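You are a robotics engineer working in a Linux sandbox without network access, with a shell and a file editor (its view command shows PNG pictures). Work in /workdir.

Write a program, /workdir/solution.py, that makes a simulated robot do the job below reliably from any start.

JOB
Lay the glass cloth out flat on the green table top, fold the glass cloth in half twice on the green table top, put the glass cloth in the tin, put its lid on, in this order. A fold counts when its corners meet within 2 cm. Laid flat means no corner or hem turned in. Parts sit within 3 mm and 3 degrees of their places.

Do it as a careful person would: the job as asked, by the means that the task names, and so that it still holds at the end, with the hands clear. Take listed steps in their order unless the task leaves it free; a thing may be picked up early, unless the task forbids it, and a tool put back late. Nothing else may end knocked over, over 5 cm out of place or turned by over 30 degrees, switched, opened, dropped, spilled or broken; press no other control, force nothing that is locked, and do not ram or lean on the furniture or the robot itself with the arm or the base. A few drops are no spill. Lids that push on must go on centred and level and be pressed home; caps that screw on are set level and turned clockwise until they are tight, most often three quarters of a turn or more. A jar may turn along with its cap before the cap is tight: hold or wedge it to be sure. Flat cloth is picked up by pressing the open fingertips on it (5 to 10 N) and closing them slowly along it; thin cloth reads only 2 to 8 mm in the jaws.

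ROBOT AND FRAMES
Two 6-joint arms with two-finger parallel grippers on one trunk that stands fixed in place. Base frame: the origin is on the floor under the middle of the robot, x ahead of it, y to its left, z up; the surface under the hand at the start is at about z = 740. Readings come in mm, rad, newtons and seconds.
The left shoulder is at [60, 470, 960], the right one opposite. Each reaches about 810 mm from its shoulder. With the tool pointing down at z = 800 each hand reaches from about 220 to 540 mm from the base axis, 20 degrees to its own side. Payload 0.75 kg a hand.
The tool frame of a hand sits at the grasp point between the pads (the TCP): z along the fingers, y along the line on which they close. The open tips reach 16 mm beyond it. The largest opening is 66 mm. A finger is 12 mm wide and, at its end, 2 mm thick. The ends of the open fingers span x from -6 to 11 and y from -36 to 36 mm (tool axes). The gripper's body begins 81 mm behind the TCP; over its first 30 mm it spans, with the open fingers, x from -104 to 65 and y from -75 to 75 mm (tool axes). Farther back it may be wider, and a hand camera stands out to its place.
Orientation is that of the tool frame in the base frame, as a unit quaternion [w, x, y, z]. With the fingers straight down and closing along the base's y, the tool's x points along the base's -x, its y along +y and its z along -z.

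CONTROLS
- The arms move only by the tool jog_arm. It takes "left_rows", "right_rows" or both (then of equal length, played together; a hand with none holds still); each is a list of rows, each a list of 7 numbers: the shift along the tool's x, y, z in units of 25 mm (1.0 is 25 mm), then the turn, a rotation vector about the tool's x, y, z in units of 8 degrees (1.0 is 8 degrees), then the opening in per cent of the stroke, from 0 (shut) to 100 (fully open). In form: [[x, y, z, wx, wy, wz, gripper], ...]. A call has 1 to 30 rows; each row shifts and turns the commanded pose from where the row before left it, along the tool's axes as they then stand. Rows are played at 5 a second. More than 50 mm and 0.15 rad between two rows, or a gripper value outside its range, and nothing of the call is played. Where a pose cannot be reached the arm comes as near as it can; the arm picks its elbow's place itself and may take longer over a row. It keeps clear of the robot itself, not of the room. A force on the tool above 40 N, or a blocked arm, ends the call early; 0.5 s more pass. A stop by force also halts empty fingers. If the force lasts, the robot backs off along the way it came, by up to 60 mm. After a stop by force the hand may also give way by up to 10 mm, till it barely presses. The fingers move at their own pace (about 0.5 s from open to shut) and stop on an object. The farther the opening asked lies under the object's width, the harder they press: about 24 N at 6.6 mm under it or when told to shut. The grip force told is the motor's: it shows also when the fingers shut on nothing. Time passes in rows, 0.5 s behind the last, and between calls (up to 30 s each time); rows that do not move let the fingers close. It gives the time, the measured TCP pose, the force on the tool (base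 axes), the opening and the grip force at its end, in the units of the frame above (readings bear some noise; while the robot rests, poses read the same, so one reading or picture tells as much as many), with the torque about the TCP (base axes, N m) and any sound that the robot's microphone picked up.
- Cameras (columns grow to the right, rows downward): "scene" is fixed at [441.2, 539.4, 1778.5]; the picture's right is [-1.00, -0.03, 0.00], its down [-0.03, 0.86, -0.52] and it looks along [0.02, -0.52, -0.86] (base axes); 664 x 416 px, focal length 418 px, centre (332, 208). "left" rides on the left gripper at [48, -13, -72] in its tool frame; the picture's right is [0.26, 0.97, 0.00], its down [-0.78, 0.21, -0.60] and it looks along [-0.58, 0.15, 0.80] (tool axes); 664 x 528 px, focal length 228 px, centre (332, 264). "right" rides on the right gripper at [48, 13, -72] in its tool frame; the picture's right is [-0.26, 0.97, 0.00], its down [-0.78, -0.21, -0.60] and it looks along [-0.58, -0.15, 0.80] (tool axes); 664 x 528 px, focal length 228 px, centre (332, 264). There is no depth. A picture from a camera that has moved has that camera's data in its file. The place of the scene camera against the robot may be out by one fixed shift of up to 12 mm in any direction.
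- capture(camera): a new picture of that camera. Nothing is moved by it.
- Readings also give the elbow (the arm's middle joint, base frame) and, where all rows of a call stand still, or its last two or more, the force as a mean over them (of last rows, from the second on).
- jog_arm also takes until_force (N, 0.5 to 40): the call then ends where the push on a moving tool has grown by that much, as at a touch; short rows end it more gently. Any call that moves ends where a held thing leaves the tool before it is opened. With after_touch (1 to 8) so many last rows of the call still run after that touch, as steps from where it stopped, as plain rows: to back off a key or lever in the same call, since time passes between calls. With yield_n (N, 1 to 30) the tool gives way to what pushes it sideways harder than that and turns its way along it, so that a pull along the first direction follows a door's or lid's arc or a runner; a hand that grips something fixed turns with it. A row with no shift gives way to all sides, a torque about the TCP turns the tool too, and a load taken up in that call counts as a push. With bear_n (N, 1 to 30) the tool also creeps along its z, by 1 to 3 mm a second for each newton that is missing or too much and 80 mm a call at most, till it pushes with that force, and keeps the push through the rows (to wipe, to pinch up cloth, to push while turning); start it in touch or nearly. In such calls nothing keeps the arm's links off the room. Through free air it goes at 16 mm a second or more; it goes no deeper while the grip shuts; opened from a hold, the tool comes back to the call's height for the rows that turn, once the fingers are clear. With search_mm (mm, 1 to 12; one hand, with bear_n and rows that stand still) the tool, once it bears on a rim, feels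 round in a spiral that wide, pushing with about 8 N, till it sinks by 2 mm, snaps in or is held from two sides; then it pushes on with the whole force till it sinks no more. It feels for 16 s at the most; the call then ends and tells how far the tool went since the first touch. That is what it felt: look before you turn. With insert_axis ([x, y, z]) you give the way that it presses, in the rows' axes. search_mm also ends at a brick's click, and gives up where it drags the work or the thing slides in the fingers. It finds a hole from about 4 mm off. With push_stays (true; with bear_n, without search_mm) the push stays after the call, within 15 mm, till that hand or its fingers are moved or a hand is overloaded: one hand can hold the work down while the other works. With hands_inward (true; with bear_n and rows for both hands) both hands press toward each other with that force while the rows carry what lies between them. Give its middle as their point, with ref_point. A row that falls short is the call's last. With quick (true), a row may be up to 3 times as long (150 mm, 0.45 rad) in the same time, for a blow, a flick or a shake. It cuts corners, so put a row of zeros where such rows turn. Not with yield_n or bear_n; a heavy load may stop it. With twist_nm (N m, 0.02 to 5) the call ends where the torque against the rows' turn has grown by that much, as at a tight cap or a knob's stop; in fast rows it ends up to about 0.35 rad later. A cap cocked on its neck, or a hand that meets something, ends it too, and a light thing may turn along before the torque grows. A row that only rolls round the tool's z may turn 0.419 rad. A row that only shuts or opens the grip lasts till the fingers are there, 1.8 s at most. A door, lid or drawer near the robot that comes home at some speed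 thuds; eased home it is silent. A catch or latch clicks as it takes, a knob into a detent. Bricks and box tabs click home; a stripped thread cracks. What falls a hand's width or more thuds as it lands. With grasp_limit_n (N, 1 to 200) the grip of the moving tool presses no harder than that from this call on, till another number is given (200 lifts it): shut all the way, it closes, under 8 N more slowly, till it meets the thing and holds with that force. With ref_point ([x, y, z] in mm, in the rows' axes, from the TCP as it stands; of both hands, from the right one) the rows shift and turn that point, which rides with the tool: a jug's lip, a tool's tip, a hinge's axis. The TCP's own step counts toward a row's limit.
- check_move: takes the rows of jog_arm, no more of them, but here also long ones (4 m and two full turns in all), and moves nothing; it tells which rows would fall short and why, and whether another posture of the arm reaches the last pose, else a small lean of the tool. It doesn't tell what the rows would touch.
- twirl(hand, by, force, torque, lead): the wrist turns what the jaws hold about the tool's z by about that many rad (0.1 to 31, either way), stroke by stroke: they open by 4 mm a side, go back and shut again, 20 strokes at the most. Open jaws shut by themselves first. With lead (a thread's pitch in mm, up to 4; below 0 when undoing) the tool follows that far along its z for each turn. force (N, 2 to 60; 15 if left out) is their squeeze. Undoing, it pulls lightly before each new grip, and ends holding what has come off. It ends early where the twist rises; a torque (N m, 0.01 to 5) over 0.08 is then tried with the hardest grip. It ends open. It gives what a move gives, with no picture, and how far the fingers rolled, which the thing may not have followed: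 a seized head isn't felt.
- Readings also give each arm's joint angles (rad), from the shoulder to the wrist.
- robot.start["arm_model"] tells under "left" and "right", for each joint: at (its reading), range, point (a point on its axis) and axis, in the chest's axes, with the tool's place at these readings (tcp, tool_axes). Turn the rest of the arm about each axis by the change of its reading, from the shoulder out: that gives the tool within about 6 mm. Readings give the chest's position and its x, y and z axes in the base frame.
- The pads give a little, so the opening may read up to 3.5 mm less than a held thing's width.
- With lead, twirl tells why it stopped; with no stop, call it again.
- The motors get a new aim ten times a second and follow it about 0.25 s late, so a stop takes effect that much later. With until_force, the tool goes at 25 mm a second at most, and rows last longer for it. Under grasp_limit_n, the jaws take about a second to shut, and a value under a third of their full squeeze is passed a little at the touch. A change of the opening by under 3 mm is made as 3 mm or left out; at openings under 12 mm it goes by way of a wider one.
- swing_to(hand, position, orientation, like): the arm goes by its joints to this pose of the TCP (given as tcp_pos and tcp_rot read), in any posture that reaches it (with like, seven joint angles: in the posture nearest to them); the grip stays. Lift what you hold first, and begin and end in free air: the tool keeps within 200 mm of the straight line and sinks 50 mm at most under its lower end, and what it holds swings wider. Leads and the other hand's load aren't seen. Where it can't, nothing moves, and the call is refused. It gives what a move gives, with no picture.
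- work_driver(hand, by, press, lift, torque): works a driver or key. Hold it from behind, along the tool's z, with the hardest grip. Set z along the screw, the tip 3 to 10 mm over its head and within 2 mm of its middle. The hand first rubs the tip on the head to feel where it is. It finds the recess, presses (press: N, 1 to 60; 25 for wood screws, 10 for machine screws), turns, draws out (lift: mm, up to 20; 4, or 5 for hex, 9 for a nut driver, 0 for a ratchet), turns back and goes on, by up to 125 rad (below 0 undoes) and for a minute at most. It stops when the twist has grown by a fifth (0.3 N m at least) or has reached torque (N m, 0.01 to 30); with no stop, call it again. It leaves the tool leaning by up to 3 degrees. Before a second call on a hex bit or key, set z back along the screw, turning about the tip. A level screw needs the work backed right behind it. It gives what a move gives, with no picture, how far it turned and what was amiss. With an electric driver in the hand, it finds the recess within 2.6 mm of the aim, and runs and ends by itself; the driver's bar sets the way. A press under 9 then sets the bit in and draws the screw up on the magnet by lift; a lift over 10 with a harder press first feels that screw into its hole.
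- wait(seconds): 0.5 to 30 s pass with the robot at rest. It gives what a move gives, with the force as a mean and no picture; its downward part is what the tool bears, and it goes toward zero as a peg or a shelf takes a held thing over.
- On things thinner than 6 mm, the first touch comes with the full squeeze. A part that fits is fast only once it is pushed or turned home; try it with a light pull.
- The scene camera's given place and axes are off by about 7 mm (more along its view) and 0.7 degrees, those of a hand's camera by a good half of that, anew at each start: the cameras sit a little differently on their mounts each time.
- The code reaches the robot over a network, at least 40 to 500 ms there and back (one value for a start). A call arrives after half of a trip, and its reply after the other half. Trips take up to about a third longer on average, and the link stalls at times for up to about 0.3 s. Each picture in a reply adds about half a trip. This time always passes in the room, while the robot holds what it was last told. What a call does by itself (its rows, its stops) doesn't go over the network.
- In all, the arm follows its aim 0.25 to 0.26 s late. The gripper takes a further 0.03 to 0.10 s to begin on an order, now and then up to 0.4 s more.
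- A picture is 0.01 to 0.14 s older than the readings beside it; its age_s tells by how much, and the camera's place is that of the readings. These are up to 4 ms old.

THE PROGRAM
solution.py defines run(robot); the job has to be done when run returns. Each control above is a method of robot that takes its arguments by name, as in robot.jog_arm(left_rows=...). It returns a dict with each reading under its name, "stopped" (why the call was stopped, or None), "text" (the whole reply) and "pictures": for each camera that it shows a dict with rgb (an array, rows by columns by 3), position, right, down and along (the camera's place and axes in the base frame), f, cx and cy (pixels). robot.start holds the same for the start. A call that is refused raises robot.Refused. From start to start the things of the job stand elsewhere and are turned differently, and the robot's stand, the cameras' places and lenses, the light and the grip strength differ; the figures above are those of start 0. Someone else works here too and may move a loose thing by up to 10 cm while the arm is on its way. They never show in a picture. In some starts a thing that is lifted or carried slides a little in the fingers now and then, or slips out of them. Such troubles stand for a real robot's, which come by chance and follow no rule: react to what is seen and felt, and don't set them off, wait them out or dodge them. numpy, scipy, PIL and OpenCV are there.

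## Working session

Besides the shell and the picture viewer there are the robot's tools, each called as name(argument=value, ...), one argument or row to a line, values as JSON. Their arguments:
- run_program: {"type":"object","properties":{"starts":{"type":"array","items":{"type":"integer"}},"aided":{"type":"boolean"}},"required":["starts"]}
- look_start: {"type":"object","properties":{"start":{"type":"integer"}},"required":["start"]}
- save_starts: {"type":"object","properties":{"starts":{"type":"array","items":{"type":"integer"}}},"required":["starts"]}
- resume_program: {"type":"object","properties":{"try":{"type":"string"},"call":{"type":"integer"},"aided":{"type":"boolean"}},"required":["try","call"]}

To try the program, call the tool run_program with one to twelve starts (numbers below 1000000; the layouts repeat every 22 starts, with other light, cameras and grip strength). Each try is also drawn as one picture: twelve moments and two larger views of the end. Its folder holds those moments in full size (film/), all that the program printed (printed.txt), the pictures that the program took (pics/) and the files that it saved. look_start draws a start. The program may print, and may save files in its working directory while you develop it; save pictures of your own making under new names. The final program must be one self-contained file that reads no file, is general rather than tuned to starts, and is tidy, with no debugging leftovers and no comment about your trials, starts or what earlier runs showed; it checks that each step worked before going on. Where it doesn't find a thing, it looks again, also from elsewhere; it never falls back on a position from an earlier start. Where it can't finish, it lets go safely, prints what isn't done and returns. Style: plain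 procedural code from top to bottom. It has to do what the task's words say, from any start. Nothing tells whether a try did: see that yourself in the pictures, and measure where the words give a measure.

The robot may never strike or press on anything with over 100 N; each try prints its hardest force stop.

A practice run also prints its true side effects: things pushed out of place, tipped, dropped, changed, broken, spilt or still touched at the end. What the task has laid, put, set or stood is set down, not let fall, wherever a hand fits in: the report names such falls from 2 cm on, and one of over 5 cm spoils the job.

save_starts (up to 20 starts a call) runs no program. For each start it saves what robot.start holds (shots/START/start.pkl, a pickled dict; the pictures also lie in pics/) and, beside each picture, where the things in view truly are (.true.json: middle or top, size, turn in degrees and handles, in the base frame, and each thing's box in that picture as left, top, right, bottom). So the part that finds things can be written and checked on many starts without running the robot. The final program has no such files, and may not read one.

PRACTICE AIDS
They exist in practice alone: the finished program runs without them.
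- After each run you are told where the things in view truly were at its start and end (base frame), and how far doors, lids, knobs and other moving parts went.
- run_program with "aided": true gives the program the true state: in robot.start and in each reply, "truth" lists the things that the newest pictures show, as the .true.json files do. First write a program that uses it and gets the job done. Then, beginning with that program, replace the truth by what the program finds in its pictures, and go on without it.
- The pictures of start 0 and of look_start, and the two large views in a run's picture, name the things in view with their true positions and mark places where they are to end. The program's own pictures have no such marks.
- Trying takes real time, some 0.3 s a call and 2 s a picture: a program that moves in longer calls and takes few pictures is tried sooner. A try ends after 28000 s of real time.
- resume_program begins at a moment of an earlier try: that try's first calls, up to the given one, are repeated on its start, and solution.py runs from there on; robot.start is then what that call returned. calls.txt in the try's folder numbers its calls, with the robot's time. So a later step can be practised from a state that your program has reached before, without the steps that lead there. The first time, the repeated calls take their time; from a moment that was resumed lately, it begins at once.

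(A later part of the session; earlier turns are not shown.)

```bash
cd /workdir; ls; ls dev dev/parts; wc -l dev/parts/*
```

```text
cnt
dev
pics
runs
shots
solution.py
start0
view
dev:
build.sh
c1.py
c2.py
c3.py
c4.py
c5.py
c6.py
cp.py
dbg.py
dl.py
e1.py
e2.py
e3.py
e4.py
ears.py
ed.py
f1.py
f2.py
fake.py
lg.sh
lib0.py
m.py
mv.py
off.py
parts
parts_v1
parts_v10
parts_v11
parts_v2
parts_v3
parts_v4
parts_v5
parts_v6
parts_v7
parts_v8
parts_v9
pin.py
pp.py
rel.py
rounds.py
sol.py
summ.py
sv.py
t1.py
t10.py
t11.py
t12.py
t2.py
t3.py
t4.py
t9.py
tc.py
v1.py
x1.py
x10.py
x11.py
x12.py
x13.py
x14.py
x15.py
x16.py
x17.py
x18.py
x19.py
x2.py
x20.py
x21.py
x22.py
x3.py
x4.py
x5.py
x6.py
x7.py
x8.py
x9.py

dev/parts:
p1.py
p2.py
p3.py
p4.py
p5.py
p6.py
p7.py
p9.py
  408 dev/parts/p1.py
  243 dev/parts/p2.py
  113 dev/parts/p3.py
  168 dev/parts/p4.py
  583 dev/parts/p5.py
  153 dev/parts/p6.py
  184 dev/parts/p7.py
   83 dev/parts/p9.py
 1935 total
```

```bash
cd /workdir; cat dev/parts/p1*; cat dev/parts/p5*
```

```text
"""Lay the glass cloth flat, fold it twice, put it in the tin and put the lid on.

Lengths are in mm and angles in degrees; places are in the base frame. The pose
of a hand is the point between its fingertips together with the tool's axes.
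"""
from itertools import product

import cv2
import numpy as np
from scipy.ndimage import gaussian_filter1d, map_coordinates
from scipy.optimize import least_squares
from scipy.spatial.transform import Rotation

HANDS = ("left", "right")
SIDE = {"left": 1.0, "right": -1.0}
OTHER = {"left": "right", "right": "left"}
UP = np.array([0.0, 0.0, 1.0])

# The arms and their grippers.
UPPER_ARM, FOREARM, WRIST_TO_TCP = 305.9, 300.0, 200.0
STROKE = 66.0
TIP = np.array([4.0, 0.0, 16.0])
GRIPPER_HULL = np.array([[x, s * y, z] for s in (1, -1) for x, y, z in (
    (56, 27, -64), (68, 27, -80), (20, 75, -81), (-20, 75, -81),
    (-104, 25, -81), (-132, 25, -105), (18, 45, -40), (-18, 45, -40))], float)
FINGER_HULL = np.array([[4, y, z] for y in (-16, 16) for z in (16, -24)], float)
GRIPPER_BALLS = np.array([
    (0, 0, -5, 20), (0, 22, -50, 20), (0, -22, -50, 20), (58, 0, -76, 32), (-50, 0, -118, 20),
    (-102, 0, -116, 33), (0, 0, -130, 38), (0, 0, -165, 40), (0, 0, -200, 45),
    *((0, y, -95, 22) for y in (-60, -30, 0, 30, 60))], float)
BALL_RADII = np.r_[GRIPPER_BALLS[:, 3], np.full(5, 48.0)]
STAND_FRONT, STAND_TOP = 184.0, 865.0

# The things of the job.
TABLE = 740.0
CLOTH, STRIPE = 346.0, 8.0
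TIN_HALF, TIN_RIM = 112.7, 790.0
LID_HALF, LID_PLATE, KNOB_TOP, KNOB_WIDTH = 114.0, 751.0, 774.0, 24.0

state = {}


class Unfinished(Exception):
    """A step of the job cannot be done."""


# ---------------------------------------------------------------- geometry

def unit(v):
    return np.asarray(v, float) / (np.linalg.norm(v, axis=-1, keepdims=True) + 1e-9)


def dot(a, b):
    return (a * b).sum(axis=-1)


def distance(a, b):
    return np.linalg.norm(np.subtract(a, b), axis=-1)


def at(xy, z):
    return np.array([xy[0], xy[1], z], float)


def direction(angle):
    return np.array([np.cos(np.radians(angle)), np.sin(np.radians(angle))])


def bearing(v):
    return np.degrees(np.arctan2(v[1], v[0]))


def wrapped(angle, period=360.0):
    return (angle + period / 2) % period - period / 2


def about_z(angle):
    return Rotation.from_euler("z", angle, degrees=True).as_matrix()


def tool_axes(heading, tilt=0.0, roll=0.0):
    """Fingers down, leaning by tilt toward heading and closing across it; roll leans them sideways."""
    angles = np.stack(np.broadcast_arrays(heading, roll, np.negative(tilt)), axis=-1)
    return Rotation.from_euler("ZXY", angles, degrees=True).as_matrix() @ np.diag([-1.0, 1.0, -1.0])


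def heading_of(axes):
    return bearing(axes[:, 1]) - 90


def angle_between(axes, other):
    return np.degrees(np.arccos(np.clip(((axes * other).sum(axis=(-1, -2)) - 1) / 2, -1, 1)))


# ---------------------------------------------------------------- arm model

def azimuth(hand, place):
    return bearing(np.asarray(place)[:2] - state["shoulder"][hand][:2])


def joint_lines(hand, tcp, axes):
    """Axis and a point on it for each of the six joints, from the shoulder out."""
    shoulder, fingers = state["shoulder"][hand], axes[..., 2]
    wrist = tcp - WRIST_TO_TCP * fingers
    arm = wrist - shoulder
    out, span = unit(arm * [1, 1, 0]), np.linalg.norm(arm, axis=-1)
    cosine = (span ** 2 + UPPER_ARM ** 2 - FOREARM ** 2) / (2 * span * UPPER_ARM)
    rise = (np.arctan2(arm[..., 2], dot(arm, out)) + np.arccos(np.minimum(cosine, 1.0)))[..., None]
    elbow = shoulder + UPPER_ARM * (np.cos(rise) * out + np.sin(rise) * UP)
    forearm, across = unit(wrist - elbow), np.cross(UP, out)
    return [(UP, shoulder), (across, shoulder), (across, elbow), (forearm, wrist),
            (unit(np.cross(forearm, fingers)), wrist), (fingers, wrist)]


def wrist_roll(hand, tip, axes):
    bend = joint_lines(hand, tip - axes @ TIP, axes)[4][0]
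    return np.degrees(np.arctan2(dot(bend, axes[..., 0]), dot(bend, axes[..., 1])))


def within_reach(hand, tip, axes, margin=0.0):
    lines = joint_lines(hand, tip - axes @ TIP, axes)
    (_, shoulder), (across, _), (_, elbow), (forearm, wrist), (bend, _), (fingers, _) = lines
    return ((distance(wrist, shoulder) < 586 - margin) & (elbow[..., 2] > shoulder[2] + 60)
            & (dot(forearm, fingers) > -0.5) & (dot(forearm, fingers) < 0.975)
            & (dot(bend, across) > 0.25) & (np.abs(wrist_roll(hand, tip, axes)) < 150))


def misalignment(lines, offsets):
    """Rigid motion of the tool that results from offsets of the joint readings."""
    turn, shift = np.eye(3), np.zeros(3)
    for (axis, point), offset in list(zip(lines, offsets))[::-1]:
        step = cv2.Rodrigues(np.radians(offset) * axis)[0]
        turn, shift = step @ turn, step @ (shift - point) + point
    return turn, shift


def read_pose(hand):
    w, x, y, z = state["readings"][hand + "_tcp_rot"]
    return (np.array(state["readings"][hand + "_tcp_pos"], float),
            Rotation.from_quat([x, y, z, w]).as_matrix())


def corrected(hand, tcp, axes):
    turn, shift = misalignment(joint_lines(hand, tcp, axes), state["offsets"][hand])
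    return turn @ (tcp + axes @ TIP) + shift, turn @ axes


def pose_of(hand):
    """Where the fingertips truly are."""
    return corrected(hand, *read_pose(hand))


def aim_of(hand):
    """Where the fingertips were last sent."""
    return corrected(hand, *state["aim"][hand])


def as_read(hand, tip, axes):
    """The readings at which the fingertips truly have this pose."""
    tcp, read = tip - axes @ TIP, axes
    for _ in range(4):
        turn, shift = misalignment(joint_lines(hand, tcp, read), state["offsets"][hand])
        tcp, read = turn.T @ (tip - axes @ TIP - shift), turn.T @ axes
    return tcp, read


def turn_between(hand, start, end):
    """The turn from one pose to another (in tool axes) that does not pass the wrist's stop."""
    turn = Rotation.from_matrix(start[1].T @ end[1]).as_rotvec()
    (base, roll), (last_base, last_roll) = (
        (azimuth(hand, tip), wrapped(heading_of(axes) - azimuth(hand, tip)))
        for tip, axes in (start[:2], end[:2]))
    swing = wrapped(last_base - base) + last_roll - roll
    if abs(swing) > 100 and swing * (start[1] @ turn)[2] < 0:
        turn -= 2 * np.pi * unit(turn)
    return turn


def on_gripper(tip, axes, points):
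    """Where points given in the tool's frame are."""
    return tip + (points - TIP) @ np.swapaxes(axes, -1, -2)


def clear_of_things(tip, axes):
    """Whether the gripper stays off the table, the stand and the tin's walls."""
    body, fingers = on_gripper(tip, axes, GRIPPER_HULL), on_gripper(tip, axes, FINGER_HULL)
    blocked = (body[..., 2] < TABLE + 20) | (body[..., 0] < STAND_FRONT) & (body[..., 2] < STAND_TOP)
    blocked = blocked.any(axis=-1)
    for points, inside in ((body, 0), (fingers, TIN_HALF - 12)) if "tin" in state else ():
        off_centre = square_distance(points[..., :2], state["tin"])
        blocked |= ((off_centre > inside) & (off_centre < TIN_HALF + 12)
                    & (points[..., 2] < TIN_RIM + 10)).any(axis=-1)
    return ~blocked


def square_distance(points, place):
    """Half the side of the square about place (x, y, yaw) on which each point lies."""
    return np.abs((points - place[:2]) @ about_z(place[2])[:2, :2]).max(axis=-1)


def least_tilt(hand, tip, heading, low=0, high=45, margin=0.0):
    """The most upright tilt with which the hand gets there, or None."""
    for tilt in range(low, high + 1, 3):
        axes = tool_axes(heading, tilt)
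        if within_reach(hand, tip, axes, margin):
            return tilt if clear_of_things(tip, axes) else None
    return None


def arm_balls(hand, tip, axes):
    """The centres of balls with BALL_RADII that cover the gripper and the forearm."""
    (_, elbow), (_, wrist) = joint_lines(hand, tip - axes @ TIP, axes)[2:4]
    return np.concatenate([on_gripper(tip, axes, GRIPPER_BALLS[:, :3]),
                           np.linspace(wrist, elbow, 6, axis=-2)[..., 1:, :]], axis=-2)


def gap_between(one, other):
    """The free space between two arms given as balls; one may be a stack of them."""
    return (distance(one[..., None, :], other) - BALL_RADII[:, None] - BALL_RADII).min(axis=(-1, -2))


def postures(hand, tip, candidates, costs, margin=0.0):
    """Those of the candidate axes with which a hand can be at tip and their costs, cheapest first."""
    usable = within_reach(hand, tip, candidates, margin) & clear_of_things(tip, candidates)
    order = np.flatnonzero(usable & np.isfinite(costs))
    order = order[np.argsort(costs[order])][:500]
    return candidates[order], costs[order]


def keep_apart(tips, ways):
    """The cheapest postures in which the hands don't touch, as (axes by hand, cost), or None."""
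    if not all(len(costs) for _, costs in ways.values()):
        return None
    if len(ways) == 1:
        (hand, (candidates, costs)), = ways.items()
        return {hand: candidates[0]}, costs[0]
    (left, left_costs), (right, right_costs) = ways["left"], ways["right"]
    left_balls = arm_balls("left", tips["left"], left)
    best, least = None, np.inf
    for axes, cost, balls in zip(right, right_costs, arm_balls("right", tips["right"], right)):
        count = np.searchsorted(left_costs, least - cost)
        if count == 0:
            break
        gaps = gap_between(left_balls[:count], balls)
        totals = np.where(gaps > 20, cost + left_costs[:count] + 1.5 * np.maximum(40 - gaps, 0), np.inf)
        if totals.min() < least:
            best, least = {"left": left[np.argmin(totals)], "right": axes}, totals.min()
    return best and (best, least)


# ---------------------------------------------------------------- moving

def grip_width(hand):
    return state["readings"][hand + "_grip_width"]


def follow(paths, speed=240.0, rest=0, **options):
    """Take hands through their waypoints (tip, axes, opening); None keeps a value.

    The hands' paths have equally many waypoints and are played together.
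    Returns False if the motion was stopped early.
    """
    rows = {hand: [] for hand in paths}
    for waypoints in zip(*paths.values()):
        legs, count = {}, 1
        for hand, (tip, axes, opening) in zip(paths, waypoints):
            last_tip, last_axes = aim_of(hand)
            goal = as_read(hand, last_tip if tip is None else np.asarray(tip, float),
                           last_axes if axes is None else axes)
            start = state["aim"][hand]
            shift = goal[0] - start[0]
            turn = turn_between(hand, start, goal)
            count = max(count, int(np.linalg.norm(shift) / (speed / 5)) + 1,
                        int(np.degrees(np.linalg.norm(turn)) / 8.4) + 1)
            legs[hand] = (start[1], shift, turn)
            state["aim"][hand] = goal
            if opening is not None:
                state["opening"][hand] = min(100.0, 100.0 * opening / STROKE)
        for hand, (axes, shift, turn) in legs.items():
            for _ in range(count):
                row = [*(axes.T @ shift / count / 25), *(np.degrees(turn) / count / 8)]
                rows[hand].append([float(v) for v in row + [state["opening"][hand]]])
                axes = axes @ cv2.Rodrigues(turn / count)[0]
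    for hand in rows:
        rows[hand] += [[0.0] * 6 + [float(state["opening"][hand])]] * rest
    arrived = True
    for first in range(0, len(next(iter(rows.values()))), 30):
        batch = {hand + "_rows": rows[hand][first:first + 30] for hand in rows}
        reply = state["readings"] = state["robot"].jog_arm(**batch, **options)
        arrived = not reply["stopped"] and "out of reach" not in reply["text"]
        if not arrived:
            break
    if not arrived or any(distance(read_pose(hand)[0], state["aim"][hand][0]) > 45 for hand in paths):
        note("LOST", reply["stopped"], [(h, read_pose(h)[0], state["aim"][h][0]) for h in paths], [l for l in reply["text"].split("\n") if not l.startswith(("left_", "right_", "chest", "time", "truth"))][:3])  #D
        lose_aim(paths)
        arrived = False
    trace(paths)  #D
    return arrived


def lose_aim(hands):
    """After a motion that ended early, all that is known of the hands' aims is where they are."""
    for hand in hands:
        state["aim"][hand] = read_pose(hand)
        state["adrift"].add(hand)


def regain_aim(hand):
    """Send a hand in free air to its aim outright, so that later steps start from a known pose."""
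    tcp, axes = state["aim"][hand]
    try:
        state["readings"] = state["robot"].swing_to(
            hand=hand, position=tcp.tolist(), like=[*state["readings"][hand + "_joint angles"][:-1], 0.0],
            orientation=np.roll(Rotation.from_matrix(axes).as_quat(), 1).tolist())
        state["adrift"].discard(hand)
    except state["robot"].Refused as refusal:
        note("REFUSED", refusal)  #D
        lose_aim([hand])


def move(goals, speed=240.0, rest=0, **options):
    return follow({hand: [goal] for hand, goal in goals.items()}, speed, rest, **options)


def set_grip(hands, opening):
    """Open or shut the fingers; if a stop halts them on the way, they are told again."""
    return any(move({hand: (None, None, opening) for hand in hands}, rest=2) for _ in range(3))


def come_down(hand, tip, axes, tolerance):
    """Lower a hand onto a pose in free air, which friction and weight hold it off.

    Each descent comes the same way and allows for what the last one missed by.
    """
    aim, aside = tip + 5 * UP, at(8 * direction(azimuth(hand, tip) + 90), 0)
    for _ in range(5):
        follow({hand: [(aim + aside + 30 * UP, axes, None), (aim + 14 * UP, None, None), (aim, None, None)]},
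               speed=80, rest=2)
        miss = tip - pose_of(hand)[0]
        note("came down", miss)  #D
        if np.linalg.norm(miss * [1, 1, 0.5]) < tolerance:
            return
        aim = aim + np.clip(miss, -12, 12)


def parking(hand):
    """A pose back over the stand, out of the scene camera's view of the table."""
    return np.array([150.0, SIDE[hand] * 200, 930.0]), tool_axes(-SIDE[hand] * 70), STROKE


def drawn_in(hand, tip, axes):
    """The tip, or if the arm can't stretch so far, a point that much nearer the shoulder."""
    inward = at(unit(state["shoulder"][hand][:2] - tip[:2]), 0)
    return next((tip + step * inward for step in range(0, 90, 10)
                 if within_reach(hand, tip + step * inward, axes)), tip)


def route(hand, start, goal, height):
    """Waypoints from one pose to another by way of that height."""
    far = distance(goal[0][:2], start[0][:2]) > 60
    rise, over = (drawn_in(hand, at(tip, max(tip[2], height)), axes) if far else tip
                  for tip, axes in (start[:2], goal[:2]))
    return [(rise, start[1], None), (over, *goal[1:]), goal]


def crowding(stages, height):
    """How badly the arms get in each other's way if they go to these goals in turn."""
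    poses, total = {hand: aim_of(hand) for hand in HANDS}, 0.0
< truncated lines 369-690 >
...t(hand, tip, heading, margin=8) for tip, heading in zip(tips, headings)]
        if None not in tilts:
            yield tips, tool_axes(headings, tilts), max(tilts) + 0.1 * abs(askew)


def plan_slide(starts, *motion):
    """The cheapest ways by hand in which the hands slide the cloth without touching each other, or None."""
    pairings = product(*(ways_to_slide(hand, start, *motion) for hand, start in starts.items()))
    for ways in sorted(pairings, key=lambda ways: sum(cost for *_, cost in ways)):
        poses = {hand: list(zip(tips, axes)) for hand, (tips, axes, _) in zip(starts, ways)}
        balls = [[arm_balls(hand, *pose) for pose in poses[hand]] for hand in poses]
        if len(balls) == 1 or min(map(gap_between, *balls)) > 28:
            return poses
    return None


def slide(choices, pivot, shift, floor=TABLE):
    """Press the open fingertips on the cloth, then turn it about pivot and shift it on the floor.

    Of the choices (places by hand, turn) the first that the hands can follow is taken.
    """
    for starts, turn in choices:
        ways = plan_slide(starts, pivot, shift, turn, floor)
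        if not ways:
            continue
        note("slide", starts, turn)  #D
        goals = {hand: (way[0][0] + 90 * UP, way[0][1], 60) for hand, way in ways.items()}
        travel({hand: goals.get(hand, parking(hand)) for hand in HANDS})
        move({hand: (at(start, floor + 24), None, None) for hand, start in starts.items()}, speed=100, rest=3)
        press(starts, floor + 4)
        follow({hand: [(tip + aim_of(hand)[0] - way[0][0], axes, None) for tip, axes in way]
                for hand, way in ways.items()}, speed=70, rest=1)
        draw_up(starts, floor)
        state["spine"] += turn
        return
    raise Unfinished("the cloth is out of reach")


def either_hand(place, turn=0.0):
    """The choices for sliding the cloth with one hand, the nearer hand first."""
    return [({hand: place}, turn) for hand in sorted(HANDS, key=lambda hand: -SIDE[hand] * place[1])]


def plan_carry(stations, start=None, upright=True, lean=0.0):
    """Paths through stations (tips by hand) that twist the held cloth least, and their cost.

    The hands stand upright if they can, or else keep the tilt of their pinch; their fingers lean away
    from the robot by lean. Stations out of reach are left out; the cost is then endless.
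    """
    def run_of(tips):
        return bearing(tips["left"] - tips["right"]) if len(tips) == 2 else 0.0

    poses = dict(start or {hand: aim_of(hand) for hand in stations[0]})
    paths, total = {hand: [] for hand in poses}, 0.0
    first_run = run_of({hand: tip for hand, (tip, _) in poses.items()})
    grip = {hand: heading_of(axes) - first_run for hand, (_, axes) in poses.items()}
    tilts = {hand: 0.0 if upright else bearing(-state["pinched"][hand][1][2, ::-2]) for hand in poses}
    for tips in stations:
        height = min(tip[2] for tip in tips.values()) - TABLE
        leaning = cv2.Rodrigues(-np.radians(lean) * at(direction(run_of(tips)), 0))[0]
        ways, weights = {}, [0.35 if upright else 2.5, 0, 0.25 if height > 45 else 2.0]
        for hand, (last_tip, last_axes) in poses.items():
            wanted = grip[hand] + run_of(tips)
            candidates = leaning @ about_z(wanted) @ CARRYING_AXES
            costs = (0.4 * angle_between(candidates, leaning @ tool_axes(wanted, tilts[hand]))
                     + weights @ np.abs(CARRYING_ANGLES) + 0.25 * angle_between(candidates, last_axes))
            unwinding = np.abs(wrist_roll(hand, tips[hand], candidates) - wrist_roll(hand, last_tip, last_axes))
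            ways[hand] = postures(hand, tips[hand], candidates, np.where(unwinding < 130, costs, np.inf))
        plan = keep_apart(tips, ways)
        total += plan[1] if plan else np.inf
        if plan:
            for hand in poses:
                poses[hand] = tips[hand], plan[0][hand]
                paths[hand].append((*poses[hand], None))
    return paths, total


def carry(stations, speed, **options):
    """Take the held cloth through stations. Returns whether it is still held."""
    paths, _ = plan_carry(stations, **options)
    if all(paths.values()):
        follow(paths, speed)
    return all(holds_cloth(hand) for hand in paths)


def dragging(ends, back, drop, floor=TABLE):
    """Stations on which cloth that hangs down by drop is dragged out from ends + back to ends."""
    return [{hand: at(end[:2] + share * np.asarray(back), floor + 7 + rise * drop)
             for hand, end in ends.items()} for share, rise in
            ((1.0, 1.11), (0.98, 1.02), (0.75, 0.82), (0.5, 0.55), (0.25, 0.24), (0.1, 0.07), (0.03, 0.01), (0, 0))]


def abreast(x, z, span):
    """Tips for both hands holding a hem crosswise, z over the table."""
    return {hand: np.array([x, state["middle"] + SIDE[hand] * span / 2, TABLE + z]) for hand in HANDS}


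def hands_apart():
    return np.linalg.norm(pose_of("left")[0] - pose_of("right")[0])


# ---------------------------------------------------------------- laying it flat

def lies_flat(view, leeway):
    """Whether the cloth is a full square with straight hems and all its corners out, give or take leeway."""
    corners = view["area"] > 0.9 * CLOTH ** 2 and rectangle(view, 0)
    note("flat?", corners and [np.array([c[k] for c in corners]) for k in ("side", "missing", "bend")])  #D
    return (bool(corners) and view["area"] > (1.015 - 0.004 * leeway) * CLOTH ** 2
            and all(corner["side"] > CLOTH - 5 - leeway and corner["missing"] < 11 + leeway
                    and corner["bend"] < 7 + leeway for corner in corners))


def bluntness(corner):
    return np.maximum(corner["angles"] - 95, 0).mean()


def failures_at(corner):
    """A cost for each time that pinching has failed there."""
    return 20 * sum(distance(corner["place"], place) < 25 for place in state["failed"])


def likely_hems(view, luck):
    """The pairs of corners that most likely end one hem, the best first.

    In a heap the corners nearest the robot lie free. After the cloth has been laid,
    the corners that hung down (far: 1, near: -1) are truer than those that were held.
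    Folded cloth has them across from its spine, where only the top layer is to be taken.
    """
    corners, around = corners_of(view), len(view["outline"])
    heaped = view["area"] < 0.45 * CLOTH ** 2
    for corner in corners:
        offset = corner["place"] - view["centre"]
        trailing = -offset @ direction(state["spine"]) if state["folds"] else offset[0] * (state["hung"] or -heaped)
        corner["doubt"] = luck() + failures_at(corner) + (
            0.5 * bluntness(corner) - 0.4 * trailing if heaped or state["folds"] else bluntness(corner) - 0.025 * trailing)
    options = []
    for left in corners:
        for right in corners:
            gap = left["place"] - right["place"]
            apart = abs(wrapped(left["index"] - right["index"], around)) / around
            askew = abs(wrapped(bearing(gap) - 90))
            if 60 < np.linalg.norm(gap) < CLOTH + 25 and askew < 115:
                options.append((left["doubt"] + right["doubt"] + 0.2 * askew
                                + 200 * max(abs(apart - 0.24) - 0.06, 0),
                                hem_spots(left, right, kind="top" if state["folds"] else "corner", care=0.3 if heaped else 1.0)))
    options.sort(key=lambda option: option[0])
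    note("options", [(o[0], o[1]["left"]["place"], o[1]["right"]["place"]) for o in options[:3]])  #D
    draw("survey", view, [c["place"] for c in corners], [(o[1]["left"]["place"], o[1]["right"]["place"]) for o in options[:1]])  #D
    return [hem for _, hem in options[:5]]


def length_of(hem):
    return np.linalg.norm(hem["left"]["place"] - hem["right"]["place"])


def pull_corner(pulls):
    """Do the cheapest of the pulls (cost, corner, where to) that a hand can."""
    for _, corner, end in sorted(pulls, key=lambda pull: pull[0] + failures_at(pull[1])):
        if (end[0] < NEAR_HEM + 55 or square_distance(end, state["tin"]) < TIN_HALF + 35
                or square_distance(end, state["lid"]) < LID_HALF + 25):
            continue
        spot, stations = corner_spot(corner, corner["inward"], care=0.1), [at(end, TABLE + 20)]
        for hand in sorted(HANDS, key=lambda hand: -SIDE[hand] * (corner["place"][1] + end[1])):
            plan = plan_pinch({hand: spot})
            if plan and plan_carry([{hand: stations[0]}], {hand: over(spot, plan[0][hand])[:2]})[1] < np.inf:
                note("pull", hand, corner["place"], end)  #D
                park([OTHER[hand]])
                if take({hand: spot}):
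                    carry([{hand: tip} for tip in [aim_of(hand)[0] + 35 * UP] + stations], 120)
                    let_go([hand])
                return
    raise Unfinished("the cloth is out of reach")


def part_corners(view, hem):
    """Draw one end of a hem away from the other, so that there is room for both hands."""
    pulls = []
    for hand, corner in hem.items():
        for angle in range(0, 360, 20):
            for length in (90, 130):
                end = corner["place"] + length * direction(angle)
                gain = (np.linalg.norm(end - hem[OTHER[hand]]["place"])
                        + 0.3 * np.linalg.norm(end - view["centre"]))
                remote = np.linalg.norm(end - [360.0, state["middle"] / 2])
                pulls.append((bluntness(corner) - gain + 0.3 * remote, corner, end))
    pull_corner(pulls)


def fetch_cloth(view, luck):
    """Draw the cloth by one corner toward where both hands reach it."""
    way = np.array([410.0, state["middle"] / 2]) - view["centre"]
    way = way if np.linalg.norm(way) > 40 else 90 * direction(180 + 10 * luck())
    pull_corner([(0.3 * bluntness(corner) - (corner["place"] - view["centre"]) @ unit(way) + luck(),
                  corner, np.maximum(corner["place"] + way + 25 * unit(way), [NEAR_HEM + 60, -np.inf]))
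                 for corner in corners_of(view, widest=165)])


def stretch_hem():
    """Lift the cloth clear of the table and part the hands until its hem is just taut.

    Returns how far apart they are then, or None if the cloth slips out.
    """
    tips = {hand: aim_of(hand)[0] for hand in HANDS}
    span = min(hands_apart() - 8, CLOTH - 75)
    middle = (tips["left"] + tips["right"]) / 2
    lifted = {hand: middle + span / 2 * unit(tips[hand] - middle) + 80 * UP for hand in HANDS}
    held = carry([lifted, abreast(440, 200, span), abreast(440, 400, span)], 220)
    while held and span < CLOTH + 40:
        span += 24 if span < CLOTH - 100 else 12
        held = carry([abreast(440, 400, span)], 120)
        note("span", span, hands_apart(), span - hands_apart())  #D
        if held and span - hands_apart() > 14:
            return hands_apart() + 2
    return span if held else None


def over_the_edge(end, span):
    """Stations on which the hanging cloth dips between table and stand and is drawn out to end.

    The table's edge wipes open what is turned under.
    """
    edge = state["top"][0, 0]
    return [abreast(x, z, span) for x, z in ((edge - 36, 365), (edge - 36, 250), (edge + 110, 205),
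                                             (edge + 220, 100), (end - 45, 24), (end - 12, 10), (end, 7))]


def lay_out(span, inward):
    """Drag the hanging cloth onto the table and let go: away from the robot if that is asked for and can be done.

    Returns about where its centre lies.
    """
    ways = [] if inward else [over_the_edge(x, span) for x in (610, 595, 580)]
    ways += [dragging(abreast(NEAR_HEM + 10, 0, span), [x - NEAR_HEM - 10, 0], CLOTH - 10)
             for x in range(700, 400, -20)]
    stations = next((way for way in ways if plan_carry([way[0], way[-1]])[1] < 260), ways[-1])
    start, end = stations[0]["left"][0], stations[-1]["left"][0]
    state["hung"] = 1 if start > end else -1
    note("lay", start, end)  #D
    if not carry(stations[:1], 200):
        return set_down()
    if carry(stations[1:], 200):
        sweep_out()
    else:
        let_go(HANDS)
    return np.array([end + np.clip(start - end, -CLOTH, CLOTH) / 2, state["middle"]])


def set_down():
    """After a slip, put back what a hand has barely lifted, or drag it out so that its corners come to show."""
    note("SLIPPED", {hand: (pose_of(hand)[0], grip_width(hand)) for hand in HANDS})  #D
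    holding = [hand for hand in HANDS if holds_cloth(hand)]
    if len(holding) != 1:
        return let_go(holding) if holding else None
    hand, empty = holding[0], OTHER[holding[0]]
    tip, axes = aim_of(empty)
    move({empty: (drawn_in(empty, tip + [0, 60 * SIDE[empty], 60], axes), None, STROKE)})
    if aim_of(hand)[0][2] < TABLE + 170:
        carry([{hand: at(state["pinched"][hand][0], TABLE + 20)}], 120)
    else:
        park([empty])
        end = {hand: np.array([NEAR_HEM + 45, state["middle"] + 20 * SIDE[hand]])}
        carry(dragging(end, [330, 0], 1.25 * CLOTH), 200)
    let_go([hand])


def turn_cloth(view, turn):
    """Turn the cloth about its centre, and draw that to the middle of the table."""
    note("TURN", view["centre"], turn)  #D
    on_cloth = view["outline"][np.argmin(distance(view["outline"], view["centre"]))]
    if cv2.pointPolygonTest(view["outline"].astype(np.float32), view["centre"].tolist(), False) > 0:
        on_cloth = view["centre"]
    slide(either_hand(on_cloth, turn), on_cloth, [420.0, max(state["middle"], beside_tin() + 245)] - view["centre"])


def spread(view, luck):
    """One step toward a flat cloth: hang it by a hem and drag it out, or draw it to where that can be done.

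    Returns about where it lies then, or None.
    """
    hems, centre = likely_hems(view, luck), view["centre"]
    hem = next((hem for hem in hems if plan_pinch(hem)), None)
    opened, may_pull = view["area"] > 0.6 * CLOTH ** 2, state["pulls"] < 2
    state["pulls"] += 1
    if state["misses"] > 1:
        turn_cloth(view, 45)
        centre, state["misses"] = None, 0
    elif hems and length_of(hems[0]) < 150 and abs(centre[1] - state["middle"] / 2) < 170 and may_pull:
        part_corners(view, hems[0])
        state["folds"] = 0
    elif opened and hems and hem is not hems[0] and may_pull:
        turn_cloth(view, wrapped(180 - bearing((hems[0]["left"]["place"] + hems[0]["right"]["place"]) / 2 - centre)))
        centre, state["hung"] = None, -1
    elif hem is None or hem is not hems[0] and may_pull:
        fetch_cloth(view, luck)
        centre, state["hung"], state["folds"] = None, 0, 0
    elif take(hem):
        run = hem["left"]["place"] - hem["right"]["place"]
        inward = not opened or (centre - hem["right"]["place"]) @ [run[1], -run[0]] > 0
        inward = inward and not (state["hung"] > 0 and view["area"] > 0.93 * CLOTH ** 2 and state["lays"] > 1)
        state["lays"], state["pulls"], state["folds"], span = state["lays"] + 1, 0, 0, stretch_hem()
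        centre = lay_out(span, inward) if span else set_down()
    return centre
```

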